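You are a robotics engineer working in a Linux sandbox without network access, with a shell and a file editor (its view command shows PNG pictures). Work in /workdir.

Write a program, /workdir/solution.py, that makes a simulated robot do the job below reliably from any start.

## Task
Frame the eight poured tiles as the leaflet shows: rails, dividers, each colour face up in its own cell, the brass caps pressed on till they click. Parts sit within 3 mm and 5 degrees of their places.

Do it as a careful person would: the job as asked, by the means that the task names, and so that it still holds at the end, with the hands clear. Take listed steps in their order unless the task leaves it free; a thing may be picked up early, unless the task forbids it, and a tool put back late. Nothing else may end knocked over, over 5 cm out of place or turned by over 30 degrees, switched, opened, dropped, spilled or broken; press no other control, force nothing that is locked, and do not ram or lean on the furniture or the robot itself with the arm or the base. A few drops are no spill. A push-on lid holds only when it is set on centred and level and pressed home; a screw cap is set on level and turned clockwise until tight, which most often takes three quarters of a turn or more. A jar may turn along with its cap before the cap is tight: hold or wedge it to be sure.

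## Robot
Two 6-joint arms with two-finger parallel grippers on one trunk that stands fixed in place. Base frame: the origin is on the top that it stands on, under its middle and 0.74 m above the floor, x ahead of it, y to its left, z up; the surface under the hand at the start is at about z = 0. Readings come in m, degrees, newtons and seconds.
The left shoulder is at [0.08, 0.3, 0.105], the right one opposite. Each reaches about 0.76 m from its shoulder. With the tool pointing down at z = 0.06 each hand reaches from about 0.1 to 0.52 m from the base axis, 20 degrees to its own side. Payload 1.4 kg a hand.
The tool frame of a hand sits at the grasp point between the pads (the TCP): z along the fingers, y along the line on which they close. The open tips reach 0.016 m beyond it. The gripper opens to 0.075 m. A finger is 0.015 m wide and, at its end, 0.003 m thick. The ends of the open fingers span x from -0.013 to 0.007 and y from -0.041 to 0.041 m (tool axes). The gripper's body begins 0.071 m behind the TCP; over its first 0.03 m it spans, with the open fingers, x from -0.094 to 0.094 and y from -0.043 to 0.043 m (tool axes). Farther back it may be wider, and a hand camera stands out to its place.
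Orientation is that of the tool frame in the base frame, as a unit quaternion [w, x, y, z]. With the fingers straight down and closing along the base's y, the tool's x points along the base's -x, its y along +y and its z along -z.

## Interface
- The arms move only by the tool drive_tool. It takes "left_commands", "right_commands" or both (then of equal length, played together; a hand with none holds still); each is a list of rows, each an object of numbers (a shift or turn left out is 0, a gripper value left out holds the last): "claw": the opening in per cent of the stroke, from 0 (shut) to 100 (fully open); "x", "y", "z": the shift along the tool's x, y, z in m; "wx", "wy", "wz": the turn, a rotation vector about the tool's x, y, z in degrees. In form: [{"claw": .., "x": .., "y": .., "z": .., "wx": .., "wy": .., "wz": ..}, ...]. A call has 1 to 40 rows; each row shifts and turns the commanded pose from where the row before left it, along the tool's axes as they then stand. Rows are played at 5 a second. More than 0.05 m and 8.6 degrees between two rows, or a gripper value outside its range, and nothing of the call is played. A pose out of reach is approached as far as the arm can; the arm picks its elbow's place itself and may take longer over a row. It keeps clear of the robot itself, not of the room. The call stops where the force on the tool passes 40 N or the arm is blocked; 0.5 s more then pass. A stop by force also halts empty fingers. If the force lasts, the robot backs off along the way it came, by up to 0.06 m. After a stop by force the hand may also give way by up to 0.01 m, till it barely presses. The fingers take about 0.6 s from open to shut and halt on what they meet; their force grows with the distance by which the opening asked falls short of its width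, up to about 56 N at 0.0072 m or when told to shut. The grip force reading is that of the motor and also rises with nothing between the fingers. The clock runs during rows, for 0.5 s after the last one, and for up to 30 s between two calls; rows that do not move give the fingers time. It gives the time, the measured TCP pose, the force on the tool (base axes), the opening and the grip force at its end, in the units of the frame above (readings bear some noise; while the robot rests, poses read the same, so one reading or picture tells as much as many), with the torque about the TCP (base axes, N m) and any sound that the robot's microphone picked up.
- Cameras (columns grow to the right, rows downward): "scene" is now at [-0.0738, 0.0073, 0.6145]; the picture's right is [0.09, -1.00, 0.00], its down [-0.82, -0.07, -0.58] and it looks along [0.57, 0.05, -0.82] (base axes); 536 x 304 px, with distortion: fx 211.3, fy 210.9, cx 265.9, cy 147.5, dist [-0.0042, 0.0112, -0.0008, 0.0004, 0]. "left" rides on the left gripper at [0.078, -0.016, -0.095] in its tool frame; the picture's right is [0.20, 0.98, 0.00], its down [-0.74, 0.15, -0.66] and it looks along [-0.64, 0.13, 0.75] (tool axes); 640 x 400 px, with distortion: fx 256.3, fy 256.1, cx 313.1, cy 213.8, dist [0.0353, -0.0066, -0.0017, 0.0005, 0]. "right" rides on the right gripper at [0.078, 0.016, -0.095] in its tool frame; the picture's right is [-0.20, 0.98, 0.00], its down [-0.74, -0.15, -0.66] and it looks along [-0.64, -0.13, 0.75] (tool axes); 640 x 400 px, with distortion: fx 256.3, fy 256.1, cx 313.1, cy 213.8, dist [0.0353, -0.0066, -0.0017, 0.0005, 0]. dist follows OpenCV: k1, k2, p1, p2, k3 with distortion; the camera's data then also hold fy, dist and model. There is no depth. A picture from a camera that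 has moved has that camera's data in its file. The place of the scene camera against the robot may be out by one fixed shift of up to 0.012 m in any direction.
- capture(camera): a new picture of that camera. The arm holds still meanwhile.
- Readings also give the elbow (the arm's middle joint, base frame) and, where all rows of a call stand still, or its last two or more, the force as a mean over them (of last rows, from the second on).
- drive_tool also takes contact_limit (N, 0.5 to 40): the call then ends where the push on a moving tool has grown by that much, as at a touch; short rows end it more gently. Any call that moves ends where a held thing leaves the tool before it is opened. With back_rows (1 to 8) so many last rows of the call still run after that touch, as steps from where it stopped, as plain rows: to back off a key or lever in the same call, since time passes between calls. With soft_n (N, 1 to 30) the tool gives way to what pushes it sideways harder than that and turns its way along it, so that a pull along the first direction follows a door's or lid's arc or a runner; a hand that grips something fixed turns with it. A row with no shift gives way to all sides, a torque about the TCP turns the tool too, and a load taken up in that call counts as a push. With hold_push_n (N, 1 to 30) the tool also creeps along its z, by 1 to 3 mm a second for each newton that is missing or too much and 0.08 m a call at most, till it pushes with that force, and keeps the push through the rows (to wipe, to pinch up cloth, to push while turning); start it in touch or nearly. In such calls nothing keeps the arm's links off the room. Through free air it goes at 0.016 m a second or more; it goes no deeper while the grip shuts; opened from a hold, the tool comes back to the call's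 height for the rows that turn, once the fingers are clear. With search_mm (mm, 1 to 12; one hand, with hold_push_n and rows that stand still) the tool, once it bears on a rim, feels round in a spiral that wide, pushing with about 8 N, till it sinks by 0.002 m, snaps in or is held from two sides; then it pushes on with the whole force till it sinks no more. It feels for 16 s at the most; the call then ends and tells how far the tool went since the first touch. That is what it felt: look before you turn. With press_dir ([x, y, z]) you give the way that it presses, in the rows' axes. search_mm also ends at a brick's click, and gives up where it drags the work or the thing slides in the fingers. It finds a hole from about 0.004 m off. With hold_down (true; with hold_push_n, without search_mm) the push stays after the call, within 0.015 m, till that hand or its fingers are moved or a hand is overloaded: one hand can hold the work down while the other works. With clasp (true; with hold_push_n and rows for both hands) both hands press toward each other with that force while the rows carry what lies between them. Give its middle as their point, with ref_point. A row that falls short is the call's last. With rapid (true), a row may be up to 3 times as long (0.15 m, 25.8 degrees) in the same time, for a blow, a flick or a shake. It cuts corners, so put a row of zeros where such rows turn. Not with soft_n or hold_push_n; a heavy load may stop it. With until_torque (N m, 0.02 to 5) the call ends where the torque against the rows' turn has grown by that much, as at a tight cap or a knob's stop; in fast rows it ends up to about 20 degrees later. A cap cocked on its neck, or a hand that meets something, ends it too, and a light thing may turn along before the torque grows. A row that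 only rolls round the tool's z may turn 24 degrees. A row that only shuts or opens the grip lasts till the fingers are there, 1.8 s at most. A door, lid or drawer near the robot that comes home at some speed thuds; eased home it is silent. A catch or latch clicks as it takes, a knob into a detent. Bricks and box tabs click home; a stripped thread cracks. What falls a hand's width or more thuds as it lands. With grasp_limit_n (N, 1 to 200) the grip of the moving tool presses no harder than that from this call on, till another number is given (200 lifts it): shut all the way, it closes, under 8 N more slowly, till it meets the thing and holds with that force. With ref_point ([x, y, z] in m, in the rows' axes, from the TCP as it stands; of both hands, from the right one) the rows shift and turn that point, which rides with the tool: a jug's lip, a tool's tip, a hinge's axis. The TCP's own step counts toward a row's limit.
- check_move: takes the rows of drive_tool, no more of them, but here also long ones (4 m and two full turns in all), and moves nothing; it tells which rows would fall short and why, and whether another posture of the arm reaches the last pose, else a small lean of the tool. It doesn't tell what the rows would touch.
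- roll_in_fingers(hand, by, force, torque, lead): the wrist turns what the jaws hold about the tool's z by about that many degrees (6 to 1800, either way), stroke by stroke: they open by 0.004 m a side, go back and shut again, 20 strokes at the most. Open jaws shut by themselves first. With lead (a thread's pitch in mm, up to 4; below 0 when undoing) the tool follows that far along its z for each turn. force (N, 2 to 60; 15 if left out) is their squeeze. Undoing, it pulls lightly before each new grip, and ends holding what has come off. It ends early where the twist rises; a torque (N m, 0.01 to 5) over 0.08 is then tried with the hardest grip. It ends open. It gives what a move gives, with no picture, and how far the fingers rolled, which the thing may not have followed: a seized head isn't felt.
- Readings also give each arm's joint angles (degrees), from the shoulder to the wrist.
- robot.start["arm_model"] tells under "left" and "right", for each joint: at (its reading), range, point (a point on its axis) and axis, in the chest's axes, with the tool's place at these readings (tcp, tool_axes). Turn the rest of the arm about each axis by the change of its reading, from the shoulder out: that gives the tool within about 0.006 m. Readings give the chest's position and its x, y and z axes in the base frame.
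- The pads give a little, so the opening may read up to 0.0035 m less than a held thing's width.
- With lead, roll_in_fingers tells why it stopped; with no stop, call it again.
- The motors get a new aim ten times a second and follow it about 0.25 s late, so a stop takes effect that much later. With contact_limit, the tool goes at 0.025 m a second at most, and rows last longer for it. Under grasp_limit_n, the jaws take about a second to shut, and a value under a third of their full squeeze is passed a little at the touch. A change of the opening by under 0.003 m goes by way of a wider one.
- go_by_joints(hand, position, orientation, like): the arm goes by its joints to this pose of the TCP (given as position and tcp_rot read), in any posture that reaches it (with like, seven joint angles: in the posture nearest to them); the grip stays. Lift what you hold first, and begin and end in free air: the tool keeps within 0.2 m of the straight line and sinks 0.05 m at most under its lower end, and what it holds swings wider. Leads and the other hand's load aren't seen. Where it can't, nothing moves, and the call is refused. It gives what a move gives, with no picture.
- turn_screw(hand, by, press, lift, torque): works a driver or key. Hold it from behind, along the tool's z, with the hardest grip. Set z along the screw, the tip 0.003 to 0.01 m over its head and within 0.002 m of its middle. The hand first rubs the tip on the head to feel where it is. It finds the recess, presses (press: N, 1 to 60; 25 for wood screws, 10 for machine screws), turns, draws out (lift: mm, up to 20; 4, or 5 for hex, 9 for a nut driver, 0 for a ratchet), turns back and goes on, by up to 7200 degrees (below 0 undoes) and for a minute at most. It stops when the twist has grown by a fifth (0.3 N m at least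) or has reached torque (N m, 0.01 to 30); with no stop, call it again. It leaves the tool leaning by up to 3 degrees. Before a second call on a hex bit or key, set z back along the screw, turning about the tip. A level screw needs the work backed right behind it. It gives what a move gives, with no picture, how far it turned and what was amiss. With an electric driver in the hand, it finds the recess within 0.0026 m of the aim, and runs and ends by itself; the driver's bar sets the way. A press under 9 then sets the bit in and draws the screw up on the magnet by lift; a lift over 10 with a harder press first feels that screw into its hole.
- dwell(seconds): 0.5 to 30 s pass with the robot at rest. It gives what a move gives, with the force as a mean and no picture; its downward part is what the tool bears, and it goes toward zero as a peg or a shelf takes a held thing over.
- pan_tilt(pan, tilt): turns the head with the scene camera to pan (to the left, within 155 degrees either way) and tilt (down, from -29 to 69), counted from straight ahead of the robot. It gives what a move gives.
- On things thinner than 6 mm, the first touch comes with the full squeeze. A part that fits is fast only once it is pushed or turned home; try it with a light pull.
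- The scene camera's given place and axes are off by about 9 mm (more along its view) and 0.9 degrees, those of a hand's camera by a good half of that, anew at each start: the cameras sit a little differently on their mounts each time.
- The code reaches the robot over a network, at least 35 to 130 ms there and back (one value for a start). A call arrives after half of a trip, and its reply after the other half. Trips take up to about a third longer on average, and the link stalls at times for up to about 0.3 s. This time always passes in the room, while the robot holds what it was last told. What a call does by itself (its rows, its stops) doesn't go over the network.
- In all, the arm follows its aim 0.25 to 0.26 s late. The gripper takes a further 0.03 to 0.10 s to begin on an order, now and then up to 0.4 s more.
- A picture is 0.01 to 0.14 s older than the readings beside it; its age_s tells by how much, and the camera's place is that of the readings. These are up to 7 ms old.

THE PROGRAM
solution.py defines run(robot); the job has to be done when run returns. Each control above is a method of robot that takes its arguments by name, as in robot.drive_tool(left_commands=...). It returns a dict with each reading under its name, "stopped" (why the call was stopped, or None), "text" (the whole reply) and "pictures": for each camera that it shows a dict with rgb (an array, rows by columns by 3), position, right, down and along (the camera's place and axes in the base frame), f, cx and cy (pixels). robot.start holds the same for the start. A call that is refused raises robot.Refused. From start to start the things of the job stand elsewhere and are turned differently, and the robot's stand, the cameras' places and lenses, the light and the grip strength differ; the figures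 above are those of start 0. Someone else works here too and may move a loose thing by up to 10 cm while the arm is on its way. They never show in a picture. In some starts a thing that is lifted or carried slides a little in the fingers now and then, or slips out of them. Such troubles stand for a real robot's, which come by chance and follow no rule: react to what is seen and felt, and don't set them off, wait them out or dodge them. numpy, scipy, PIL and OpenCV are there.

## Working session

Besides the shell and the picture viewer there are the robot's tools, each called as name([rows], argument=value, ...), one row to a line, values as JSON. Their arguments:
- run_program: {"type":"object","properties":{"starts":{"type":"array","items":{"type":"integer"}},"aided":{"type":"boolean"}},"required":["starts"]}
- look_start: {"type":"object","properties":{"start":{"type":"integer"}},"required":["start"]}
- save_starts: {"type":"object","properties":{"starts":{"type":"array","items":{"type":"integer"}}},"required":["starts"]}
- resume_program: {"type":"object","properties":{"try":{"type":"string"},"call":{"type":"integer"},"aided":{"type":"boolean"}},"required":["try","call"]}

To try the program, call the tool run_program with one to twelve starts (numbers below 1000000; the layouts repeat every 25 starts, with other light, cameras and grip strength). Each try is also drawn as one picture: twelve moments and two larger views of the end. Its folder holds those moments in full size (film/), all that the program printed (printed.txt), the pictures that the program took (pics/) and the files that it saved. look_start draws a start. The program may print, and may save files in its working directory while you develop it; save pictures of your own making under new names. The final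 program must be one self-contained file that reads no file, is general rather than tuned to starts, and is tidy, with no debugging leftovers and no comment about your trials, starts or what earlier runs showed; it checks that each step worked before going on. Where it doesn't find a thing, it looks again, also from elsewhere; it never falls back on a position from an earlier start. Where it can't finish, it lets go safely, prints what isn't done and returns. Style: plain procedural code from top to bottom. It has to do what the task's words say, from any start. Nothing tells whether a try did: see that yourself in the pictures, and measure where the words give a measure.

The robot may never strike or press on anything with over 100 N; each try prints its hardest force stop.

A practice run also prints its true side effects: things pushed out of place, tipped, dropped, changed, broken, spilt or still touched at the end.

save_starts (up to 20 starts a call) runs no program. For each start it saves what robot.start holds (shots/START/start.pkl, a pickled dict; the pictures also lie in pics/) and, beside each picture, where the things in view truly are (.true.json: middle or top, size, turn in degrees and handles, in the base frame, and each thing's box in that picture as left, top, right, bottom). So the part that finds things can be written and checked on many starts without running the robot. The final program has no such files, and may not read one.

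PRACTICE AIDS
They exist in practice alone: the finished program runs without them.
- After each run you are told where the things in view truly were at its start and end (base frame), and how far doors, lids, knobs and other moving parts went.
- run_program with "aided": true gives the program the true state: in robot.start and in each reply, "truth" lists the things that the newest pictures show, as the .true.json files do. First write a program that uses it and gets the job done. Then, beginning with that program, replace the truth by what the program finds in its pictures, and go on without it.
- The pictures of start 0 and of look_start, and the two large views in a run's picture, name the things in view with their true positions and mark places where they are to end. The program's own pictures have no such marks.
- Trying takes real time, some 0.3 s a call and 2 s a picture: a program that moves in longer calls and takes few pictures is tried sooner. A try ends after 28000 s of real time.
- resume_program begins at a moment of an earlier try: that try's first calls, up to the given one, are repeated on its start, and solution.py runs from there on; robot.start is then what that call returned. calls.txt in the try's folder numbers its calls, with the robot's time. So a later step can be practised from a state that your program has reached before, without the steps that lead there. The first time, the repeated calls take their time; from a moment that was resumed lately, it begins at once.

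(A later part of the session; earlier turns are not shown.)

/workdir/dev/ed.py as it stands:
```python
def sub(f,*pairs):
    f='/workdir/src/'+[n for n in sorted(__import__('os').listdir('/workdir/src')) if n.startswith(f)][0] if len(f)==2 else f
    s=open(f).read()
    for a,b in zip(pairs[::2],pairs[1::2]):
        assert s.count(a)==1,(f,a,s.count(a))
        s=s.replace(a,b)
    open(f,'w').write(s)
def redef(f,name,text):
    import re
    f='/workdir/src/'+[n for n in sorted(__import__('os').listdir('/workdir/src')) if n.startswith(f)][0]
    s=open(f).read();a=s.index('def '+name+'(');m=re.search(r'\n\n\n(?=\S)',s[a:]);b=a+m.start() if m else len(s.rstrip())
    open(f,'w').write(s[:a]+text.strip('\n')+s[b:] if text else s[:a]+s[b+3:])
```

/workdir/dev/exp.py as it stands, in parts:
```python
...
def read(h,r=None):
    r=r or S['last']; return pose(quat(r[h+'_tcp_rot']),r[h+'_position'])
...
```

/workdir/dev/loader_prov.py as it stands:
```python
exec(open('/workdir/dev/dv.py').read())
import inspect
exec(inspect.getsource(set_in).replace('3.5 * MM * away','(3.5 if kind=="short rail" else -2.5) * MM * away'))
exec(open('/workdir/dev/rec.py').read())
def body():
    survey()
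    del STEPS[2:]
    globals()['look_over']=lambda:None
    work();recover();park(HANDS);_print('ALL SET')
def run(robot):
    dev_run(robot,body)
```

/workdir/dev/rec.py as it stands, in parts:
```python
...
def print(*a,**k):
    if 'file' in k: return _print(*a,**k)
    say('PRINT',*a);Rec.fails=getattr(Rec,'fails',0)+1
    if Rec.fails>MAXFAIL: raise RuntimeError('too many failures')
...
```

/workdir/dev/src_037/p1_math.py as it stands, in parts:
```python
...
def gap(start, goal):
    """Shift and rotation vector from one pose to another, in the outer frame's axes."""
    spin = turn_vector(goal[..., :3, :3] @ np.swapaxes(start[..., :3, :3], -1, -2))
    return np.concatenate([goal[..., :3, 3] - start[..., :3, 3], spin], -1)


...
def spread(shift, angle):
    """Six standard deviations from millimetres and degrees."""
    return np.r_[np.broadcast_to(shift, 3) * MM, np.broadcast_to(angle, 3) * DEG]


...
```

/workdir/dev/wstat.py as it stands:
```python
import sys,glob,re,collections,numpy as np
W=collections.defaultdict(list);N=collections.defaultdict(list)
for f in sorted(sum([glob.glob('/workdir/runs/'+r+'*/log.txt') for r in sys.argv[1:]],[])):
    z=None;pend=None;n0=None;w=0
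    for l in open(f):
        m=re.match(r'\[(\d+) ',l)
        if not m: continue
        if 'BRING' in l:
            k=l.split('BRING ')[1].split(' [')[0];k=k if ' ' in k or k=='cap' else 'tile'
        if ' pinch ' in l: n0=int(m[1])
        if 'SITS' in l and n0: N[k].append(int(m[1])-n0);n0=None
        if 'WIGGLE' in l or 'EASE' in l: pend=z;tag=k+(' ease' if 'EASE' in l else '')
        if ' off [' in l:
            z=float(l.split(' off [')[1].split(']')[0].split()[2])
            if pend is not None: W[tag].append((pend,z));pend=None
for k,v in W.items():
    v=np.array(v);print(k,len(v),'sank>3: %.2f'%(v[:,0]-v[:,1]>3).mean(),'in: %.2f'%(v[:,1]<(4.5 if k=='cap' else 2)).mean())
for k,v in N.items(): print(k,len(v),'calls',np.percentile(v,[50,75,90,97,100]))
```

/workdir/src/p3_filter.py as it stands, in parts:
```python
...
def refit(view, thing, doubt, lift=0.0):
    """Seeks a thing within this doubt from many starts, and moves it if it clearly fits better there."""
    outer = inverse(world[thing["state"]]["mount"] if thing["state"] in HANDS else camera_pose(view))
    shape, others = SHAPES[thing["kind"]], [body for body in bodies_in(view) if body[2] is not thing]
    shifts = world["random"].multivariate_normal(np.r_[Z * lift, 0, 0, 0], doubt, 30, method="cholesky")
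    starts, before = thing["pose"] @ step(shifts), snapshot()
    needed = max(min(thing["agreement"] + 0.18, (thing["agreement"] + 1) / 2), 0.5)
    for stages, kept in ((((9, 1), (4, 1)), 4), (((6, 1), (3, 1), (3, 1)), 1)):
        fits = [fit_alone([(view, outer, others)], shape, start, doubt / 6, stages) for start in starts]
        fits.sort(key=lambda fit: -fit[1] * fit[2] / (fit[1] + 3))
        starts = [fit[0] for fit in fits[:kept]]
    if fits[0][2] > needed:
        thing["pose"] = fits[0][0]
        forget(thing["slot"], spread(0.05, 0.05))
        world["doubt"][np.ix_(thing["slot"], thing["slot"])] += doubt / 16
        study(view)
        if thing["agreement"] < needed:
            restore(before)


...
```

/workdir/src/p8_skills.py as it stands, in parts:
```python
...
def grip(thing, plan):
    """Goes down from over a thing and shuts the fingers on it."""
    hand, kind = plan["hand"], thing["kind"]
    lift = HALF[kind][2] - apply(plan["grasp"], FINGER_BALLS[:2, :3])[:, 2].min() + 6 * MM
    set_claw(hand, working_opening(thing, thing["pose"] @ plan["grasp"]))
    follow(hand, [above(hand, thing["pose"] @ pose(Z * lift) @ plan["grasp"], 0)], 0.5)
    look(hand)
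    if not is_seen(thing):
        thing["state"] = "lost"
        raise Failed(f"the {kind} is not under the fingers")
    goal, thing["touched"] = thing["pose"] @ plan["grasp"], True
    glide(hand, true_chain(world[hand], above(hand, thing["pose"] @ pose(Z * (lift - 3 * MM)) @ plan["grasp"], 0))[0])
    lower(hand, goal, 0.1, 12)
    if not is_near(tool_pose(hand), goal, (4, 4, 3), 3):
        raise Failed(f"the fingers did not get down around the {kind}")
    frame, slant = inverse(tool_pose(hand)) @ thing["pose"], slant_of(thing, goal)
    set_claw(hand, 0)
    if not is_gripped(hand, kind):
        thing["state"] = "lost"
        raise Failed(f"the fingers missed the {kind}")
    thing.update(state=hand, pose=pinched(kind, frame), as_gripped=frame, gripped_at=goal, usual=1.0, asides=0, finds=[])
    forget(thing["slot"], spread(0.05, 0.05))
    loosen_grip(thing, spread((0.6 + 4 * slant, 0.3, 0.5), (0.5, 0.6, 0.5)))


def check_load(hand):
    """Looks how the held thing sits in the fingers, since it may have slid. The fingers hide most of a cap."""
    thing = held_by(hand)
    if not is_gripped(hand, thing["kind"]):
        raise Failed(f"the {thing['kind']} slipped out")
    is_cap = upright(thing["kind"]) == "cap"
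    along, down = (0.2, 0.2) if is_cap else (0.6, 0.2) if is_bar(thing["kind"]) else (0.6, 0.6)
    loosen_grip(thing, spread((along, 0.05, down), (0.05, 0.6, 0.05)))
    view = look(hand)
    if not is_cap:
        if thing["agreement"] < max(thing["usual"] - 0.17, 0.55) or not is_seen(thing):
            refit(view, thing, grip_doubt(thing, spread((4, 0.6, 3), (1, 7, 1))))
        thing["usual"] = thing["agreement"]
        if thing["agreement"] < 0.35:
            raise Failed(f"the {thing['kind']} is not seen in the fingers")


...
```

View /workdir/pics/m.png

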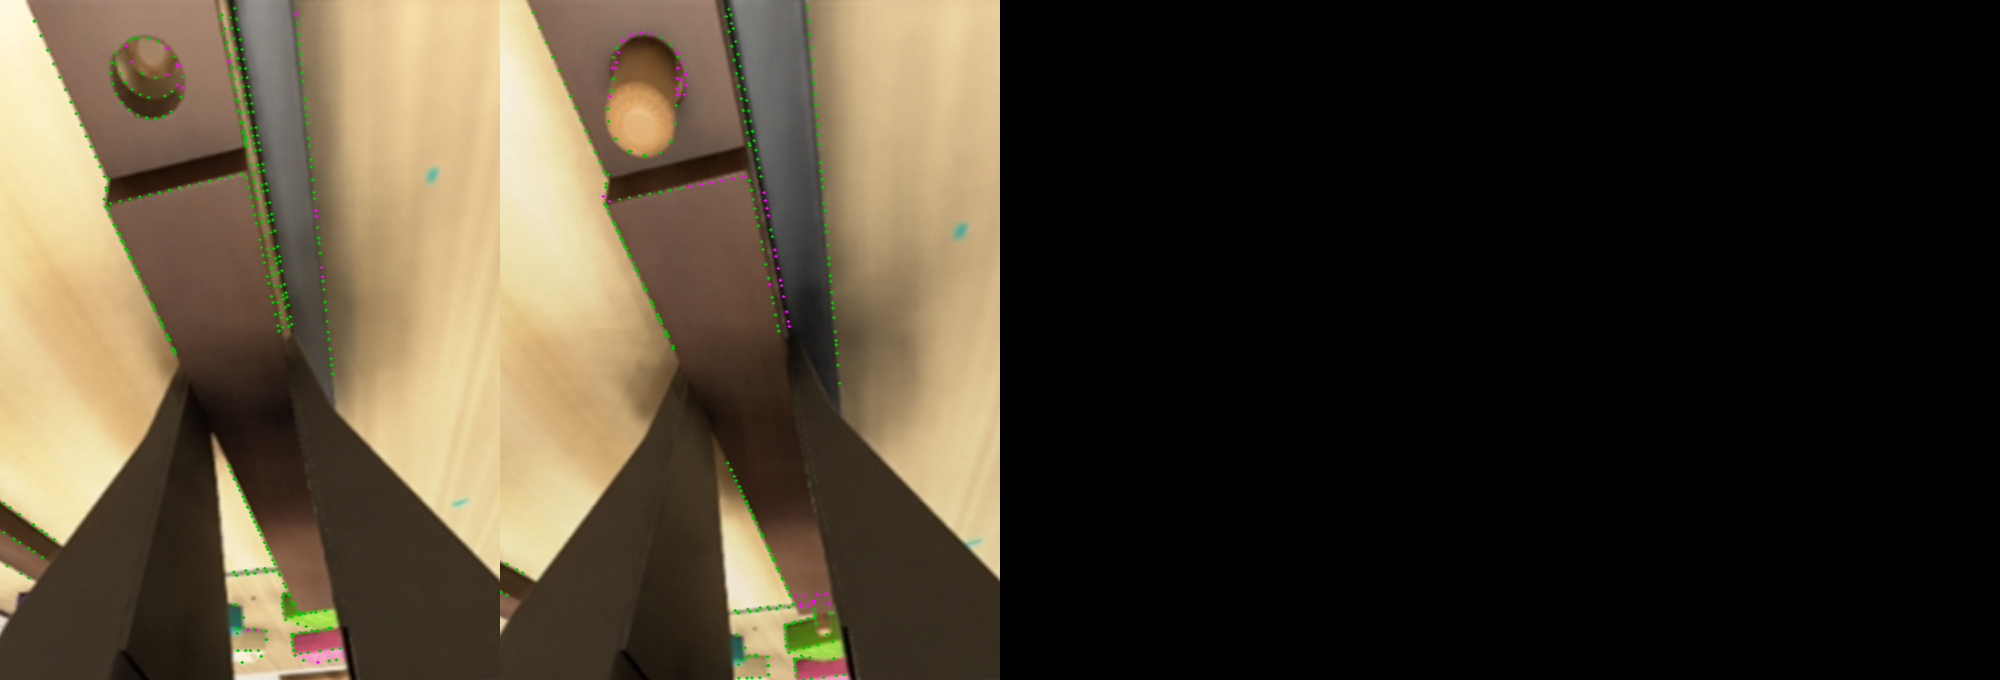

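```bash
cd /workdir; export OPENBLAS_NUM_THREADS=1; cat > /tmp/e.py <<'E'
exec(open('/workdir/dev/ed.py').read())
sub('p8','usual=1.0','usual=0.95','thing["usual"] - 0.17','thing["usual"] - 0.12')
sub('p3','''    if fits[0][2] > needed:
        thing["pose"] = fits[0][0]
''','''    frame, samples, agreement = fits[0][:3]
    if samples * agreement > needed * max(samples, thing["samples"]):
        thing["pose"] = frame
''')
E
python3 /tmp/e.py; grep -n -A32 "^def fit_alone" src/*.py | tail -12; cat > /tmp/p1.py <<'E'
import inspect
src=inspect.getsource(refit).replace("    if samples * agree","    print('   refit',round(thing['agreement'],2),thing['samples'],fits[0][1],round(fits[0][2],2),np.round(gap(thing['pose'],fits[0][0])/spread(1,1),1),round(samples * agreement / max(samples, thing['samples'],1)-needed,2))\n    if samples * agree")
exec(src)
E
(N=9 PATCH=/tmp/p1.py python3 dev/replay.py "long rail" 036 037 > /tmp/a.txt &  N=14 PATCH=/tmp/p1.py python3 dev/replay.py "short rail" 036 037 > /tmp/b.txt; wait); grep -A1 refit\  /tmp/a.txt; tail -1 /tmp/a.txt; cat /tmp/b.txt
```

```text
src/p2_shapes.py-309-    counts = np.where(is_crosswise(slopes), stress, 1)
src/p2_shapes.py-310-    return frame @ step(offset), counts.sum(), counts @ agree / max(counts.sum(), 1)
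src/p2_shapes.py-311-
src/p2_shapes.py-312-
src/p2_shapes.py-313-def find_mount(view, nominal, opening):
src/p2_shapes.py-314-    """The camera's pose in the tool's frame, from the outline of the open fingers; None if they are not seen."""
src/p2_shapes.py-315-    tips = [part for side in (-1, 1) for part in finger(side, 0, opening / MM / 2)[:2]]
src/p2_shapes.py-316-    outline = np.zeros(view["image"].shape[:2], np.uint8)
src/p2_shapes.py-317-    for part in tips:
src/p2_shapes.py-318-        pixels = project(view, apply(inverse(nominal), part["corners"]))
src/p2_shapes.py-319-        cv2.fillConvexPoly(outline, cv2.convexHull(pixels.astype(np.int32)), 1)
src/p2_shapes.py-320-    dark = (view["image"].max(2) < 85) & (np.ptp(view["image"], axis=2) < 30)
   refit 0.72 212 191 0.85 [ 1.4  0.9 -3.9  0.7  1.2  0.2] -0.09
036_start235 67 3 x 1.5 z -0.8 tilt 0.5 agree min 0.71 refits 0
--
   refit 0.81 179 148 0.95 [ 1.9 -1.5  4.   0.5  2.5  0.8] -0.12
036_start240 78 3 x 0.8 z -1.1 tilt 0.6 agree min 0.81 refits 0
   refit 0.88 215 216 0.89 [ 0.1 -0.4  0.2  0.7  0.1  0. ] -0.05
036_start242 59 3 x 1.3 z -0.8 tilt -0.6 agree min 0.88 refits 0
--
   refit 0.88 212 213 0.91 [-0.1 -0.2  0.4  1.  -0.  -0.2] -0.03
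036_start260 39 3 x 1.1 z -1.0 tilt 0.2 agree min 0.95 refits 0
--
   refit 0.81 171 166 0.95 [ 0.1  0.5 -0.7 -1.5  0.2  0.4] 0.01
037_start235 63 4 x 0.5 z -0.6 tilt 1.7 agree min 0.93 refits 1
--
   refit 0.8 181 149 0.93 [ 2.2 -1.1  3.3 -2.   2.8  1.5] -0.14
037_start240 63 3 x 1.1 z 0.4 tilt -0.7 agree min 0.80 refits 0
   refit 0.88 216 216 0.89 [-0.  -0.1 -0.   0.3 -0.  -0.1] -0.05
037_start242 39 4 x 1.3 z -0.7 tilt -0.6 agree min 0.90 refits 0
   refit 0.73 120 146 0.88 [ 2.4 -0.8 -0.5  0.8  1.4  0.7] 0.02
037_start242 67 3 x 1.8 z 0.9 tilt 1.3 agree min 0.87 refits 1
--
   refit 0.87 219 217 0.9 [ 0.1 -0.  -0.5 -0.6  0.   0.2] -0.04
037_start265 39 3 x 1.0 z -1.0 tilt -0.6 agree min 0.95 refits 0
77 rms [1.02 0.83 0.5 ] mean [ 0.9  -0.51  0.04] agree 0.93 refits 2.0 time 18
   refit 0.82 176 164 0.83 [-0.1 -0.2  0.2  0.8 -0.1 -0.1] -0.14
   refit 0.69 158 147 0.86 [ 3.2  0.   1.5 -0.1  7.   1.6] -0.04
036_start235 92 13 x 2.4 z -1.7 tilt 0.5 agree min 0.68 refits 0
   refit 0.75 161 159 0.8 [-0.  -0.2  0.1  0.7 -0.1  0.1] -0.09
036_start235 261 4 x 3.0 z -1.4 tilt 0.6 agree min 0.75 refits 0
036_start235 364 9 x 0.4 z 1.2 tilt -1.1 agree min 0.91 refits 0
   refit 0.79 192 193 0.8 [-0.1 -0.1  0.6 -0.5 -0.4 -0.3] -0.09
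036_start240 102 13 x 1.7 z -1.6 tilt 1.2 agree min 0.66 refits 0
   refit 0.73 162 162 0.89 [ 3.6  0.2  3.6 -1.4  5.7 -0.2] 0.02
036_start242 108 7 x 1.4 z -1.1 tilt 1.7 agree min 0.81 refits 1
036_start242 149 3 x 1.8 z -1.2 tilt 0.7 agree min 0.88 refits 0
   refit 0.64 169 163 0.81 [ 0.4 -0.6  1.5  1.4  1.5  0.3] -0.04
036_start260 91 4 x 1.0 z -1.0 tilt 0.4 agree min 0.64 refits 0
   refit 0.81 204 207 0.86 [ 0.1  0.8 -0.3  0.3  0.1 -0.4] -0.05
036_start260 119 13 x 1.2 z -1.5 tilt -1.8 agree min 0.92 refits 0
   refit 0.78 208 206 0.8 [ 0.1  0.1 -0.4  0.6  0.1  0. ] -0.1
036_start265 98 13 x 2.1 z -1.5 tilt 0.9 agree min 0.61 refits 0
036_start267 100 8 x 2.0 z -1.8 tilt 0.8 agree min 0.86 refits 0
036_start267 144 13 x 1.6 z -1.9 tilt 0.7 agree min 0.84 refits 0
036_start267 278 3 x 1.0 z -0.8 tilt 0.5 agree min 0.85 refits 0
   refit 0.76 179 149 0.85 [-0.1 -0.2  0.3  1.7 -0.1 -0.1] -0.18
037_start235 91 5 x 1.5 z -1.2 tilt 0.6 agree min 0.76 refits 0
037_start235 125 3 x 0.7 z -0.5 tilt 0.5 agree min 0.90 refits 0
   refit 0.78 187 190 0.84 [ 0.1 -0.1 -0.3  1.   0.1  0.1] -0.05
   refit 0.65 175 164 0.95 [ 0.7  1.1 -3.1  2.2  2.5  0.7] 0.07
   refit 0.82 165 141 0.96 [-0.1  0.1  0.1 -1.8 -0.3 -0.3] -0.09
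037_start240 87 6 x -1.0 z 5.2 tilt 4.3 agree min 0.78 refits 1
037_start240 142 3 x 1.0 z -1.3 tilt -0.7 agree min 0.90 refits 0
037_start242 105 11 x 2.7 z -1.2 tilt -1.3 agree min 0.66 refits 0
   refit 0.83 177 177 0.83 [-0.7  0.3  1.5  0.6 -0.5 -0.2] -0.08
   refit 0.78 170 174 0.87 [ 1.1  0.4 -0.6 -1.2  1.1 -0.4] -0.02
   refit 0.72 162 162 0.73 [ 0.   0.2  0.1  0.2  0.1 -0.2] -0.13
037_start242 160 13 x 2.7 z -0.8 tilt -1.5 agree min 0.71 refits 0
   refit 0.79 176 177 0.94 [ 3.9 -0.5  5.2  0.5  6.6  0.5] 0.04
   refit 0.71 150 145 0.79 [ 0.8 -0.  -0.4  0.4  0.7  0.2] -0.09
   refit 0.71 95 102 0.79 [ 2.5 -0.3 -1.5 -0.   1.7  1.6] -0.06
037_start242 243 13 x 4.5 z 0.8 tilt -1.9 agree min 0.69 refits 0
   refit 0.79 171 169 0.86 [ 0.   0.3 -0.5 -0.4 -0.2 -0.2] -0.05
037_start260 95 3 x 0.8 z -1.1 tilt 0.4 agree min 0.74 refits 0
   refit 0.84 204 204 0.86 [ 0.1  0.1 -0.4 -1.6  0.2 -0.3] -0.06
037_start260 119 3 x 0.9 z 0.7 tilt 0.4 agree min 0.93 refits 0
   refit 0.77 205 205 0.79 [-0.1 -0.2  0.4  0.2 -0.2  0.1] -0.1
037_start265 88 5 x 0.5 z 0.5 tilt 0.5 agree min 0.66 refits 0
037_start265 137 4 x 2.1 z -0.7 tilt 0.6 agree min 0.83 refits 0
   refit 0.86 180 178 0.85 [-0.4  0.4  1.2  0.6 -0.2 -0.4] -0.08
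037_start267 106 3 x 2.1 z -1.1 tilt -0.9 agree min 0.85 refits 0
037_start267 130 3 x 1.3 z -1.0 tilt -1.8 agree min 0.89 refits 0
037_start267 156 4 x 2.2 z -1.0 tilt -1.0 agree min 0.86 refits 0
037_start267 185 4 x 2.1 z -1.0 tilt -0.8 agree min 0.83 refits 0
186 rms [1.34 1.13 0.84] mean [ 1.07 -0.42 -0.09] agree 0.84 refits 2.0 time 46
```

```bash
cd /workdir; export OPENBLAS_NUM_THREADS=1; cat > /tmp/e.py <<'E'
exec(open('/workdir/dev/ed.py').read())
sub('p8','spread((4, 0.6, 3), (1, 7, 1))','spread((4, 0.3, 3), (0.4, 7, 0.5))')
E
python3 /tmp/e.py; (N=9 PATCH=/tmp/p1.py python3 dev/replay.py "long rail" 036 037 > /tmp/a.txt &  N=14 PATCH=/tmp/p1.py python3 dev/replay.py "short rail" 036 037 > /tmp/b.txt; wait); grep -A1 refit\  /tmp/a.txt; tail -1 /tmp/a.txt; grep -A1 refit\  /tmp/b.txt; tail -1 /tmp/b.txt
```

```text
   refit 0.72 212 197 0.83 [ 0.2  0.3 -0.3 -0.6  0.2  0.1] -0.09
036_start235 67 3 x 1.5 z -0.8 tilt 0.5 agree min 0.71 refits 0
--
   refit 0.81 179 155 0.94 [ 1.3 -0.8  2.1  0.2  1.5  0.5] -0.09
036_start240 78 3 x 0.8 z -1.1 tilt 0.6 agree min 0.81 refits 0
   refit 0.88 215 215 0.88 [ 0.1 -0.3 -0.   0.4  0.1  0. ] -0.06
036_start242 59 3 x 1.3 z -0.8 tilt -0.6 agree min 0.88 refits 0
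--
   refit 0.88 212 211 0.89 [-0.1 -0.1  0.3  0.4 -0.  -0.1] -0.05
036_start260 39 3 x 1.1 z -1.0 tilt 0.2 agree min 0.95 refits 0
--
   refit 0.81 171 167 0.86 [ 1.9 -0.6  3.3  0.2  2.3  0.6] -0.07
037_start235 63 4 x 0.9 z -0.6 tilt 0.4 agree min 0.81 refits 0
--
   refit 0.8 181 153 0.96 [ 1.2 -0.5  1.8 -0.3  1.5  0.6] -0.09
037_start240 63 3 x 1.1 z 0.4 tilt -0.7 agree min 0.80 refits 0
   refit 0.88 216 216 0.88 [ 0.  -0.1 -0.1  0.2  0.   0. ] -0.06
037_start242 39 4 x 1.3 z -0.7 tilt -0.6 agree min 0.90 refits 0
   refit 0.73 120 145 0.87 [ 0.5 -0.1 -0.2 -0.3  0.3  0.5] 0.0
037_start242 67 3 x 1.3 z 0.9 tilt -0.7 agree min 0.73 refits 0
--
   refit 0.87 219 218 0.89 [ 0.1 -0.  -0.4 -0.3 -0.   0.1] -0.05
037_start265 39 3 x 1.0 z -1.0 tilt -0.6 agree min 0.95 refits 0
77 rms [1.01 0.83 0.44] mean [ 0.9  -0.5   0.02] agree 0.93 refits 0.0 time 22
   refit 0.82 176 168 0.81 [-0.1  0.2  0.1  0.4 -0.1 -0.3] -0.14
   refit 0.69 158 155 0.72 [-0.5 -0.   0.9  0.3 -0.3 -0.2] -0.14
036_start235 92 13 x 2.4 z -1.7 tilt 0.5 agree min 0.68 refits 0
   refit 0.75 161 162 0.83 [ 0.1  0.1 -0.1 -0.2  0.  -0.1] -0.05
036_start235 261 4 x 3.0 z -1.4 tilt 0.6 agree min 0.75 refits 0
--
   refit 0.79 192 194 0.81 [-0.1 -0.   0.7 -0.2 -0.5 -0.3] -0.08
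036_start240 102 13 x 1.7 z -1.6 tilt 1.2 agree min 0.66 refits 0
   refit 0.73 162 161 0.89 [ 3.4  0.1  3.9 -0.7  5.6 -0.3] 0.02
036_start242 108 7 x 1.5 z -1.1 tilt 1.3 agree min 0.81 refits 1
--
   refit 0.64 169 164 0.8 [-0.3 -0.2  0.7  1.1 -0.3 -0.2] -0.05
036_start260 91 4 x 1.0 z -1.0 tilt 0.4 agree min 0.64 refits 0
   refit 0.81 204 205 0.86 [ 0.1  0.5 -0.1  0.1  0.1 -0.3] -0.04
036_start260 119 13 x 1.2 z -1.5 tilt -1.8 agree min 0.92 refits 0
   refit 0.78 208 208 0.8 [ 0.   0.1 -0.3 -1.   0.  -0.1] -0.09
036_start265 98 13 x 2.1 z -1.5 tilt 0.9 agree min 0.61 refits 0
--
   refit 0.76 179 156 0.87 [-0.2 -0.1  0.6 -0.8 -0.2 -0.1] -0.13
037_start235 91 5 x 1.5 z -1.2 tilt 0.6 agree min 0.76 refits 0
--
   refit 0.78 187 188 0.78 [ 0.   0.   0.1 -0.4 -0.1 -0.1] -0.11
   refit 0.65 175 149 0.93 [ 0.4  0.8 -1.8  0.5  1.7  0.5] -0.03
037_start240 87 6 x -0.5 z 1.3 tilt -0.8 agree min 0.63 refits 0
--
   refit 0.83 177 177 0.84 [-0.6  0.1  1.2 -0.1 -0.5  0.2] -0.08
   refit 0.78 170 175 0.86 [ 1.   0.3 -0.6 -0.7  1.  -0.5] -0.03
   refit 0.72 162 163 0.72 [ 0.1  0.2 -0.   0.1  0.1 -0.2] -0.14
037_start242 160 13 x 2.7 z -0.8 tilt -1.5 agree min 0.71 refits 0
   refit 0.79 176 177 0.94 [ 3.9 -0.3  5.1  0.5  6.5  0.3] 0.04
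   refit 0.71 151 167 0.76 [-2.7  0.1 -2.3  0.1 -3.4 -0.4] -0.09
037_start242 243 13 x 4.2 z 0.7 tilt -1.6 agree min 0.68 refits 0
   refit 0.79 171 168 0.86 [ 0.1  0.3 -0.7 -0.6 -0.1 -0.1] -0.05
037_start260 95 3 x 0.8 z -1.1 tilt 0.4 agree min 0.74 refits 0
   refit 0.84 204 205 0.86 [-0.  -0.   0.1  0.2 -0.1  0. ] -0.06
037_start260 119 3 x 0.9 z 0.7 tilt 0.4 agree min 0.93 refits 0
   refit 0.77 205 205 0.78 [-0.1 -0.2  0.4  0.1 -0.2  0.1] -0.11
037_start265 88 5 x 0.5 z 0.5 tilt 0.5 agree min 0.66 refits 0
--
   refit 0.86 180 177 0.88 [-0.1  0.3  0.5  0.  -0.  -0.1] -0.06
037_start267 106 3 x 2.1 z -1.1 tilt -0.9 agree min 0.85 refits 0
186 rms [1.31 0.87 0.67] mean [ 1.07 -0.51 -0.16] agree 0.83 refits 1.0 time 49
```

```bash
cd /workdir; export OPENBLAS_NUM_THREADS=1; rm -f runs/036*/view_*.pkl runs/036*/state_*.pkl; cp dev/loader_prov.py solution.py; cd /tmp && python3 -c "
exec(open('/workdir/solution.py').read()); print(ease, set_in)"
```

```text
Traceback (most recent call last):
  File "<string>", line 2, in <module>
    exec(open('/workdir/solution.py').read()); print(ease, set_in)
                                               ~~~~~^^^^^^^^^^^^^^
  File "<string>", line 86, in print
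  File "<string>", line 5, in say
KeyError: 'reply'
```

run_program(starts=[240,242,235,267,260,265,228,230], aided=true)

```text
start 240: the program ran to its end; ended at 250 s after 177 calls; force stops 0; side effects: none; picture: runs/038_start240/film.png
truly, at the start (base frame, m): long frame rail middle [0.498, -0.181, 0.006], turned -89.0 degrees; short frame rail middle [0.39, -0.535, 0.006], turned 7.0 degrees; long frame rail middle [0.208, -0.102, 0.006], turned -85.0 degrees; short frame rail middle [0.205, -0.365, 0.006], turned 7.0 degrees; long divider middle [0.293, -0.459, 0.005], turned 12.0 degrees; short divider middle [0.381, -0.382, 0.005], turned 172.0 degrees; short divider middle [0.472, -0.43, 0.005], turned -84.0 degrees; short divider middle [0.51, -0.433, 0.005], turned -88.0 degrees; teal poured tile middle [0.398, 0.079, 0.01], turned 28.0 degrees; gold poured tile middle [0.089, 0.061, 0.01], turned -144.0 degrees; cream poured tile middle [0.394, 0.184, 0.01], turned -25.0 degrees; green poured tile middle [0.295, 0.076, 0.01], turned -153.0 degrees; blue poured tile middle [0.615, 0.184, 0.01], turned 123.0 degrees; purple poured tile middle [0.485, 0.02, 0.01], turned -99.0 degrees; pink poured tile middle [0.31, 0.22, 0.01], turned 11.0 degrees; red poured tile middle [0.49, 0.15, 0.01], turned -78.0 degrees
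truly, at the end (base frame, m): long frame rail middle [0.294, -0.175, 0.019], turned -90.0 degrees; short frame rail middle [0.363, -0.308, 0.019], turned 1.0 degrees; long frame rail middle [0.432, -0.174, 0.019], turned -90.0 degrees; short frame rail middle [0.362, -0.042, 0.019], turned 0.0 degrees; long divider middle [0.293, -0.459, 0.005], turned 12.0 degrees; short divider middle [0.381, -0.382, 0.005], turned 172.0 degrees; short divider middle [0.472, -0.43, 0.005], turned -84.0 degrees; short divider middle [0.51, -0.433, 0.005], turned -88.0 degrees; teal poured tile middle [0.398, 0.079, 0.01], turned 28.0 degrees; gold poured tile middle [0.089, 0.061, 0.01], turned -144.0 degrees; cream poured tile middle [0.394, 0.184, 0.01], turned -25.0 degrees; green poured tile middle [0.295, 0.076, 0.01], turned -153.0 degrees; blue poured tile middle [0.615, 0.184, 0.01], turned 123.0 degrees; purple poured tile middle [0.485, 0.02, 0.01], turned -99.0 degrees; pink poured tile middle [0.31, 0.22, 0.01], turned 11.0 degrees; red poured tile middle [0.49, 0.15, 0.01], turned -78.0 degrees
ALL SET

start 242: the program ran to its end; ended at 371 s after 221 calls; force stops 0; side effects: none; picture: runs/038_start242/film.png
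truly, at the start (base frame, m): long frame rail middle [0.514, 0.007, 0.006], turned -89.0 degrees; short frame rail middle [0.282, -0.195, 0.006], turned 8.0 degrees; long frame rail middle [0.224, 0.005, 0.006], turned -96.0 degrees; short frame rail middle [0.129, -0.142, 0.006], turned 82.0 degrees; long divider middle [0.347, -0.326, 0.005], turned 6.0 degrees; short divider middle [0.644, -0.208, 0.005], turned 53.0 degrees; short divider middle [0.458, -0.212, 0.005], turned -94.0 degrees; short divider middle [0.57, -0.238, 0.005], turned 94.0 degrees; teal poured tile middle [0.334, 0.316, 0.01], turned 104.0 degrees; gold poured tile middle [0.38, 0.213, 0.01], turned -92.0 degrees; cream poured tile middle [0.157, 0.217, 0.01], turned 144.0 degrees; green poured tile middle [0.523, 0.379, 0.01], turned -13.0 degrees; blue poured tile middle [0.35, 0.403, 0.01], turned 40.0 degrees; purple poured tile middle [0.26, 0.238, 0.01], turned 176.0 degrees; red poured tile middle [0.423, 0.287, 0.01], turned -68.0 degrees; corner cap middle [0.522, -0.327, 0.007], turned 132.0 degrees
truly, at the end (base frame, m): long frame rail middle [0.293, 0.025, 0.019], turned -90.0 degrees; short frame rail middle [0.362, -0.108, 0.019], turned 0.0 degrees; long frame rail middle [0.432, 0.025, 0.019], turned -90.0 degrees; short frame rail middle [0.364, 0.158, 0.019], turned 180.0 degrees; long divider middle [0.347, -0.326, 0.005], turned 6.0 degrees; short divider middle [0.644, -0.208, 0.005], turned 53.0 degrees; short divider middle [0.458, -0.212, 0.005], turned -94.0 degrees; short divider middle [0.57, -0.238, 0.005], turned 94.0 degrees; teal poured tile middle [0.334, 0.316, 0.01], turned 104.0 degrees; gold poured tile middle [0.38, 0.213, 0.01], turned -92.0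 degrees; cream poured tile middle [0.157, 0.217, 0.01], turned 144.0 degrees; green poured tile middle [0.523, 0.379, 0.01], turned -13.0 degrees; blue poured tile middle [0.35, 0.403, 0.01], turned 40.0 degrees; purple poured tile middle [0.26, 0.238, 0.01], turned 176.0 degrees; pink poured tile middle [0.183, 0.424, 0.01], turned -98.0 degrees; red poured tile middle [0.423, 0.287, 0.01], turned -68.0 degrees
ALL SET

start 235: the program ran to its end; ended at 188 s after 135 calls; force stops 0; side effects: none; picture: runs/038_start235/film.png
truly, at the start (base frame, m): long frame rail middle [0.501, -0.066, 0.006], turned -90.0 degrees; short frame rail middle [0.133, -0.174, 0.006], turned -70.0 degrees; long frame rail middle [0.237, -0.121, 0.006], turned -92.0 degrees; short frame rail middle [0.273, -0.31, 0.006], turned 171.0 degrees; long divider middle [0.239, -0.408, 0.005], turned 20.0 degrees; short divider middle [0.402, -0.323, 0.005], turned -90.0 degrees; short divider middle [0.519, -0.283, 0.005], turned -164.0 degrees; short divider middle [0.592, -0.421, 0.005], turned -65.0 degrees; teal poured tile middle [0.317, 0.341, 0.01], turned 47.0 degrees; gold poured tile middle [0.445, 0.301, 0.01], turned -171.0 degrees; cream poured tile middle [0.584, 0.283, 0.01], turned 101.0 degrees; green poured tile middle [0.166, -0.012, 0.01], turned 118.0 degrees; blue poured tile middle [0.381, 0.181, 0.01], turned -171.0 degrees; purple poured tile middle [0.276, 0.148, 0.01], turned 109.0 degrees; pink poured tile middle [0.071, 0.097, 0.01], turned 36.0 degrees; red poured tile middle [0.219, 0.274, 0.01], turned -12.0 degrees
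truly, at the end (base frame, m): long frame rail middle [0.293, -0.075, 0.019], turned -90.0 degrees; short frame rail middle [0.362, -0.209, 0.019], turned 180.0 degrees; long frame rail middle [0.432, -0.076, 0.019], turned -90.0 degrees; short frame rail middle [0.362, 0.058, 0.019], turned 180.0 degrees; long divider middle [0.239, -0.408, 0.005], turned 20.0 degrees; short divider middle [0.402, -0.323, 0.005], turned -90.0 degrees; short divider middle [0.519, -0.283, 0.005], turned -164.0 degrees; short divider middle [0.592, -0.421, 0.005], turned -65.0 degrees; teal poured tile middle [0.317, 0.341, 0.01], turned 47.0 degrees; gold poured tile middle [0.445, 0.301, 0.01], turned -171.0 degrees; cream poured tile middle [0.584, 0.283, 0.01], turned 101.0 degrees; green poured tile middle [0.166, -0.012, 0.01], turned 118.0 degrees; blue poured tile middle [0.381, 0.181, 0.01], turned -171.0 degrees; purple poured tile middle [0.276, 0.148, 0.01], turned 109.0 degrees; pink poured tile middle [0.071, 0.097, 0.01], turned 36.0 degrees; red poured tile middle [0.219, 0.274, 0.01], turned -12.0 degrees
ALL SET

start 267: the program ran to its end; ended at 234 s after 145 calls; force stops 0; side effects: none; picture: runs/038_start267/film.png
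truly, at the start (base frame, m): long frame rail middle [0.514, 0.007, 0.006], turned -89.0 degrees; short frame rail middle [0.282, -0.195, 0.006], turned 8.0 degrees; long frame rail middle [0.224, 0.005, 0.006], turned -96.0 degrees; short frame rail middle [0.129, -0.142, 0.006], turned 82.0 degrees; long divider middle [0.347, -0.326, 0.005], turned 6.0 degrees; short divider middle [0.644, -0.208, 0.005], turned 53.0 degrees; short divider middle [0.458, -0.212, 0.005], turned -94.0 degrees; short divider middle [0.57, -0.238, 0.005], turned 94.0 degrees; teal poured tile middle [0.334, 0.316, 0.01], turned 104.0 degrees; gold poured tile middle [0.38, 0.213, 0.01], turned -92.0 degrees; cream poured tile middle [0.157, 0.217, 0.01], turned 144.0 degrees; green poured tile middle [0.523, 0.379, 0.01], turned -13.0 degrees; blue poured tile middle [0.35, 0.403, 0.01], turned 40.0 degrees; purple poured tile middle [0.26, 0.238, 0.01], turned 176.0 degrees; red poured tile middle [0.423, 0.287, 0.01], turned -68.0 degrees; corner cap middle [0.522, -0.327, 0.007], turned 132.0 degrees
truly, at the end (base frame, m): long frame rail middle [0.293, 0.026, 0.019], turned -90.0 degrees; short frame rail middle [0.363, -0.108, 0.019], turned 0.0 degrees; long frame rail middle [0.432, 0.026, 0.019], turned -90.0 degrees; short frame rail middle [0.363, 0.159, 0.019], turned 180.0 degrees; long divider middle [0.347, -0.326, 0.005], turned 6.0 degrees; short divider middle [0.644, -0.208, 0.005], turned 53.0 degrees; short divider middle [0.458, -0.212, 0.005], turned -94.0 degrees; short divider middle [0.57, -0.238, 0.005], turned 94.0 degrees; teal poured tile middle [0.334, 0.316, 0.01], turned 104.0 degrees; gold poured tile middle [0.38, 0.213, 0.01], turned -92.0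 degrees; cream poured tile middle [0.157, 0.217, 0.01], turned 144.0 degrees; green poured tile middle [0.523, 0.379, 0.01], turned -13.0 degrees; blue poured tile middle [0.35, 0.403, 0.01], turned 40.0 degrees; purple poured tile middle [0.26, 0.238, 0.01], turned 176.0 degrees; pink poured tile middle [0.183, 0.424, 0.01], turned -98.0 degrees; red poured tile middle [0.423, 0.287, 0.01], turned -68.0 degrees
ALL SET

start 260: the program ran to its end; ended at 196 s after 138 calls; force stops 0; side effects: none; picture: runs/038_start260/film.png
truly, at the start (base frame, m): long frame rail middle [0.501, -0.066, 0.006], turned -90.0 degrees; short frame rail middle [0.133, -0.174, 0.006], turned -70.0 degrees; long frame rail middle [0.237, -0.121, 0.006], turned -92.0 degrees; short frame rail middle [0.273, -0.31, 0.006], turned 171.0 degrees; long divider middle [0.239, -0.408, 0.005], turned 20.0 degrees; short divider middle [0.402, -0.323, 0.005], turned -90.0 degrees; short divider middle [0.519, -0.283, 0.005], turned -164.0 degrees; short divider middle [0.592, -0.421, 0.005], turned -65.0 degrees; teal poured tile middle [0.317, 0.341, 0.01], turned 47.0 degrees; gold poured tile middle [0.445, 0.301, 0.01], turned -171.0 degrees; cream poured tile middle [0.584, 0.283, 0.01], turned 101.0 degrees; green poured tile middle [0.166, -0.012, 0.01], turned 118.0 degrees; blue poured tile middle [0.381, 0.181, 0.01], turned -171.0 degrees; purple poured tile middle [0.276, 0.148, 0.01], turned 109.0 degrees; pink poured tile middle [0.071, 0.097, 0.01], turned 36.0 degrees; red poured tile middle [0.219, 0.274, 0.01], turned -12.0 degrees
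truly, at the end (base frame, m): long frame rail middle [0.294, -0.075, 0.019], turned -90.0 degrees; short frame rail middle [0.363, -0.209, 0.019], turned 180.0 degrees; long frame rail middle [0.432, -0.076, 0.019], turned -90.0 degrees; short frame rail middle [0.363, 0.058, 0.019], turned 180.0 degrees; long divider middle [0.239, -0.408, 0.005], turned 20.0 degrees; short divider middle [0.402, -0.323, 0.005], turned -90.0 degrees; short divider middle [0.519, -0.283, 0.005], turned -164.0 degrees; short divider middle [0.592, -0.421, 0.005], turned -65.0 degrees; teal poured tile middle [0.317, 0.341, 0.01], turned 47.0 degrees; gold poured tile middle [0.445, 0.301, 0.01], turned -171.0 degrees; cream poured tile middle [0.584, 0.283, 0.01], turned 101.0 degrees; green poured tile middle [0.166, -0.012, 0.01], turned 118.0 degrees; blue poured tile middle [0.381, 0.181, 0.01], turned -171.0 degrees; purple poured tile middle [0.276, 0.148, 0.01], turned 109.0 degrees; pink poured tile middle [0.071, 0.097, 0.01], turned 36.0 degrees; red poured tile middle [0.219, 0.274, 0.01], turned -12.0 degrees
ALL SET

start 265: the program ran to its end; ended at 263 s after 182 calls; force stops 0; side effects: none; picture: runs/038_start265/film.png
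truly, at the start (base frame, m): long frame rail middle [0.498, -0.181, 0.006], turned -89.0 degrees; short frame rail middle [0.39, -0.535, 0.006], turned 7.0 degrees; long frame rail middle [0.208, -0.102, 0.006], turned -85.0 degrees; short frame rail middle [0.205, -0.365, 0.006], turned 7.0 degrees; long divider middle [0.293, -0.459, 0.005], turned 12.0 degrees; short divider middle [0.381, -0.382, 0.005], turned 172.0 degrees; short divider middle [0.472, -0.43, 0.005], turned -84.0 degrees; short divider middle [0.51, -0.433, 0.005], turned -88.0 degrees; teal poured tile middle [0.398, 0.079, 0.01], turned 28.0 degrees; gold poured tile middle [0.089, 0.061, 0.01], turned -144.0 degrees; cream poured tile middle [0.394, 0.184, 0.01], turned -25.0 degrees; green poured tile middle [0.295, 0.076, 0.01], turned -153.0 degrees; blue poured tile middle [0.615, 0.184, 0.01], turned 123.0 degrees; purple poured tile middle [0.485, 0.02, 0.01], turned -99.0 degrees; pink poured tile middle [0.31, 0.22, 0.01], turned 11.0 degrees; red poured tile middle [0.49, 0.15, 0.01], turned -78.0 degrees
truly, at the end (base frame, m): long frame rail middle [0.294, -0.176, 0.019], turned -90.0 degrees; short frame rail middle [0.364, -0.309, 0.019], turned -180.0 degrees; long frame rail middle [0.432, -0.176, 0.019], turned -90.0 degrees; short frame rail middle [0.363, -0.042, 0.019], turned 0.0 degrees; long divider middle [0.293, -0.459, 0.005], turned 12.0 degrees; short divider middle [0.381, -0.382, 0.005], turned 172.0 degrees; short divider middle [0.472, -0.43, 0.005], turned -84.0 degrees; short divider middle [0.51, -0.433, 0.005], turned -88.0 degrees; teal poured tile middle [0.398, 0.079, 0.01], turned 28.0 degrees; gold poured tile middle [0.089, 0.061, 0.01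], turned -144.0 degrees; cream poured tile middle [0.394, 0.184, 0.01], turned -25.0 degrees; green poured tile middle [0.295, 0.076, 0.01], turned -153.0 degrees; blue poured tile middle [0.615, 0.184, 0.01], turned 123.0 degrees; purple poured tile middle [0.485, 0.02, 0.01], turned -99.0 degrees; pink poured tile middle [0.31, 0.22, 0.01], turned 11.0 degrees; red poured tile middle [0.49, 0.15, 0.01], turned -78.0 degrees
ALL SET

start 228: the program ran to its end; ended at 309 s after 185 calls; force stops 0; side effects: none; picture: runs/038_start228/film.png
truly, at the start (base frame, m): long frame rail middle [0.504, 0.055, 0.006], turned -89.0 degrees; short frame rail middle [0.212, -0.173, 0.006], turned -15.0 degrees; long frame rail middle [0.225, 0.026, 0.006], turned -83.0 degrees; short frame rail middle [0.26, -0.242, 0.006], turned 1.0 degrees; long divider middle [0.343, -0.285, 0.005], turned 0.0 degrees; short divider middle [0.661, -0.278, 0.005], turned -175.0 degrees; short divider middle [0.442, -0.204, 0.005], turned -33.0 degrees; short divider middle [0.592, -0.175, 0.005], turned 179.0 degrees; teal poured tile middle [0.469, 0.386, 0.01], turned 56.0 degrees; gold poured tile middle [0.145, 0.247, 0.01], turned -175.0 degrees; cream poured tile middle [0.61, 0.364, 0.01], turned 157.0 degrees; green poured tile middle [0.229, 0.217, 0.01], turned -74.0 degrees; blue poured tile middle [0.405, 0.249, 0.01], turned -108.0 degrees; purple poured tile middle [0.484, 0.263, 0.01], turned -109.0 degrees; pink poured tile middle [0.326, 0.347, 0.01], turned -93.0 degrees; red poured tile middle [0.343, 0.475, 0.01], turned -42.0 degrees
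truly, at the end (base frame, m): long frame rail middle [0.293, 0.026, 0.019], turned -90.0 degrees; short frame rail middle [0.362, 0.159, 0.019], turned 0.0 degrees; long frame rail middle [0.432, 0.026, 0.019], turned -90.0 degrees; short frame rail middle [0.362, -0.107, 0.019], turned 0.0 degrees; long divider middle [0.343, -0.285, 0.005], turned 0.0 degrees; short divider middle [0.661, -0.278, 0.005], turned -175.0 degrees; short divider middle [0.442, -0.204, 0.005], turned -33.0 degrees; short divider middle [0.592, -0.175, 0.005], turned 179.0 degrees; teal poured tile middle [0.469, 0.386, 0.01], turned 56.0 degrees; gold poured tile middle [0.145, 0.247, 0.01], turned -175.0 degrees; cream poured tile middle [0.61, 0.364, 0.01], turned 157.0 degrees; green poured tile middle [0.229, 0.217, 0.01], turned -74.0 degrees; blue poured tile middle [0.405, 0.249, 0.01], turned -108.0 degrees; purple poured tile middle [0.484, 0.263, 0.01], turned -109.0 degrees; pink poured tile middle [0.326, 0.347, 0.01], turned -93.0 degrees; red poured tile middle [0.343, 0.475, 0.01], turned -42.0 degrees
ALL SET

start 230: the program ran to its end; ended at 243 s after 146 calls; force stops 0; side effects: none; picture: runs/038_start230/film.png
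truly, at the start (base frame, m): long frame rail middle [0.507, -0.095, 0.006], turned -90.0 degrees; short frame rail middle [0.283, -0.272, 0.006], turned -13.0 degrees; long frame rail middle [0.165, -0.082, 0.006], turned -113.0 degrees; short frame rail middle [0.298, -0.329, 0.006], turned 0.0 degrees; long divider middle [0.174, -0.43, 0.005], turned 14.0 degrees; short divider middle [0.375, -0.432, 0.005], turned 174.0 degrees; short divider middle [0.439, -0.316, 0.005], turned -56.0 degrees; short divider middle [0.621, -0.382, 0.005], turned 84.0 degrees; teal poured tile middle [0.372, 0.211, 0.01], turned 27.0 degrees; gold poured tile middle [0.334, 0.126, 0.01], turned 109.0 degrees; cream poured tile middle [0.639, 0.264, 0.01], turned -170.0 degrees; green poured tile middle [0.374, 0.336, 0.01], turned 104.0 degrees; blue poured tile middle [0.278, 0.318, 0.01], turned 94.0 degrees; purple poured tile middle [0.463, 0.119, 0.01], turned -87.0 degrees; pink poured tile middle [0.195, 0.143, 0.01], turned -93.0 degrees; red poured tile middle [0.221, 0.226, 0.01], turned 133.0 degrees
truly, at the end (base frame, m): long frame rail middle [0.433, -0.076, 0.019], turned -90.0 degrees; short frame rail middle [0.364, -0.209, 0.019], turned 0.0 degrees; long frame rail middle [0.294, -0.076, 0.019], turned -90.0 degrees; short frame rail middle [0.364, 0.058, 0.019], turned 0.0 degrees; long divider middle [0.174, -0.43, 0.005], turned 14.0 degrees; short divider middle [0.375, -0.432, 0.005], turned 174.0 degrees; short divider middle [0.439, -0.316, 0.005], turned -56.0 degrees; short divider middle [0.621, -0.382, 0.005], turned 84.0 degrees; teal poured tile middle [0.372, 0.211, 0.01], turned 27.0 degrees; gold poured tile middle [0.334, 0.126,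 0.01], turned 109.0 degrees; cream poured tile middle [0.639, 0.264, 0.01], turned -170.0 degrees; green poured tile middle [0.374, 0.336, 0.01], turned 104.0 degrees; blue poured tile middle [0.278, 0.318, 0.01], turned 94.0 degrees; purple poured tile middle [0.463, 0.119, 0.01], turned -87.0 degrees; pink poured tile middle [0.195, 0.143, 0.01], turned -93.0 degrees; red poured tile middle [0.221, 0.226, 0.01], turned 133.0 degrees
ALL SET
```

```bash
cd /workdir; python3 dev/wstat.py 038; grep -H "PRINT\|REFIT" runs/038*/log.txt | cut -c10-170; for r in 240 242 265 228; do echo == $r; grep -h -A6 "EASE" runs/038_start$r/log.txt | grep "EASE\| off " | cut -c1-170; done
```

```text
short rail 14 sank>3: 0.50 in: 0.14
short rail ease 16 sank>3: 0.69 in: 0.62
long rail 2 sank>3: 1.00 in: 1.00
long rail 16 calls [15.5  16.25 18.   19.1  20.  ]
short rail 16 calls [21.5  31.75 35.   55.9  73.  ]
start228/log.txt:[57 121s] REFIT long rail 0.8 0.8 [0. 0. 0. 0. 0. 0.]
start228/log.txt:[97 179s] REFIT long rail 0.86 0.86 [0. 0. 0. 0. 0. 0.]
start230/log.txt:[90 165s] REFIT long rail 0.84 0.84 [0. 0. 0. 0. 0. 0.]
start235/log.txt:[89 129s] REFIT short rail 0.75 0.75 [0. 0. 0. 0. 0. 0.]
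start240/log.txt:[88 126s] REFIT short rail 0.79 0.79 [0. 0. 0. 0. 0. 0.]
start240/log.txt:[126 184s] REFIT short rail 0.8 0.8 [0. 0. 0. 0. 0. 0.]
start242/log.txt:[108 191s] REFIT short rail 0.83 0.83 [0. 0. 0. 0. 0. 0.]
start242/log.txt:[110 196s] REFIT short rail 0.71 0.71 [0. 0. 0. 0. 0. 0.]
start260/log.txt:[94 139s] REFIT short rail 0.62 0.62 [0. 0. 0. 0. 0. 0.]
start265/log.txt:[82 132s] REFIT long rail 0.84 0.84 [0. 0. 0. 0. 0. 0.]
start265/log.txt:[99 150s] REFIT short rail 0.75 0.75 [0. 0. 0. 0. 0. 0.]
start265/log.txt:[122 176s] REFIT short rail 0.54 0.54 [0. 0. 0. 0. 0. 0.]
start265/log.txt:[143 207s] REFIT short rail 0.68 0.68 [0. 0. 0. 0. 0. 0.]
start265/log.txt:[160 229s] REFIT short rail 0.79 0.79 [0. 0. 0. 0. 0. 0.]
== 240
[105 158s] EASE [1.5 1.4 7.8 7.8]
[109 164s] study r  0.98 cam 1.0 held 141:0.97:0.93 slid [ 0.1 -0.   0.5] off [-1.1  0.   1.1 -0.8  0.2  0.1] true z 19 t1 
[150 209s] EASE [ 6.2  6.1 -0.5 -0.6]
[154 215s] study r  0.96 cam 0.6 held 175:0.89:0.96 slid [0.3 0.5 2.6] off [ 1.  -0.9  2.8  0.9  2.5 -0.3] true z 23 t3 
[157 217s] study r  0.97 cam 0.6 held 192:0.87:0.86 slid [-0.1 -0.1 -0.2] off [-0.5 -1.2 17.  -0.3  0.6 -0.1] true z 37 t1 
== 242
[165 278s] EASE [6.  6.  6.6 6.5]
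[169 283s] study l  0.97 cam 0.3 held 146:0.86:0.81 slid [-0.   0.1  1.1] off [ 1.1  1.2  2.4 -0.7  1.5  0.2] true z 22 t2 
[169 283s] EASE [0.2 0.5 4.3 4.6]
[173 288s] study l  0.96 cam 1.0 held 110:0.88:0.83 slid [ 0.1 -0.3 -0.7] off [ 2.2  1.5 -0.8 -0.8 -0.3  0.2] true z 19 t1 
[210 351s] EASE [4.5 4.2 4.5 4.2]
[214 356s] study r  0.92 cam 0.6 held 122:0.84:0.83 slid [0.1 0.1 0.1] off [ 0.8 -1.3 -0.8  1.2 -0.5 -0.1] true z 19 t2 
== 265
[106 158s] EASE [6.7 6.5 6.5 6.3]
[110 163s] study r  0.85 cam 0.5 held 179:0.58:0.88 slid [ 0.  -0.2  2.1] off [ 0.6 -0.2  3.6 -1.   2.4  0.2] true z 23 t3 
[110 163s] EASE [7.1 6.7 0.4 0. ]
[115 170s] study r  0.81 cam 0.2 held 179:0.61:0.93 slid [ 0.1 -0.2  1.5] off [ 0.5 -0.2  3.6 -1.3  2.4  0.2] true z 23 t3 ['board:96:0.42']
[119 173s] study r  0.69 cam 0.5 held 188:0.58:0.82 slid [ 0.1 -0.1  0.1] off [ 0.5  0.8 16.2 -0.1  0.4  0.2] true z 35 t0 ['nest:113:0.49', 'board:103:0.12', 'long rail:
[167 241s] EASE [5.8 5.8 5.2 5.3]
[171 246s] study r  0.91 cam 0.6 held 144:0.83:0.89 slid [-0.5  0.3  1.1] off [ 1.3 -0.7  3.4  1.5  1.2  0.2] true z 23 t3 
[171 246s] EASE [2.  1.4 5.3 4.7]
[175 250s] study r  0.93 cam 0.6 held 110:0.89:0.87 slid [-0.1 -0.3 -1.5] off [ 2.4 -1.2 -0.5  0.9 -1.1  0.2] true z 19 t1 
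== 228
[130 223s] EASE [ 5.9  5.9 -0.9 -1. ]
[134 228s] study l  0.92 cam 0.7 held 129:0.95:0.88 slid [0.  0.3 0.7] off [ 0.2  0.6 -0.7 -1.2 -0.1  0. ] true z 19 t2 
[161 267s] EASE [-1.3 -1.2  6.4  6.5]
[165 273s] study r  0.86 cam 0.2 held 153:0.97:0.98 slid [-0.1 -0.2 -1.6] off [ 0.9 -0.9  2.9  2.  -2.9  0.2] true z 23 t3 ['board:37:0.14']
[168 276s] study r  0.94 cam 0.7 held 195:0.87:0.80 slid [ 0.   0.  -0.1] off [ 2.1 -1.4 17.7 -0.2 -0.3 -0.1] true z 38 t0 
```

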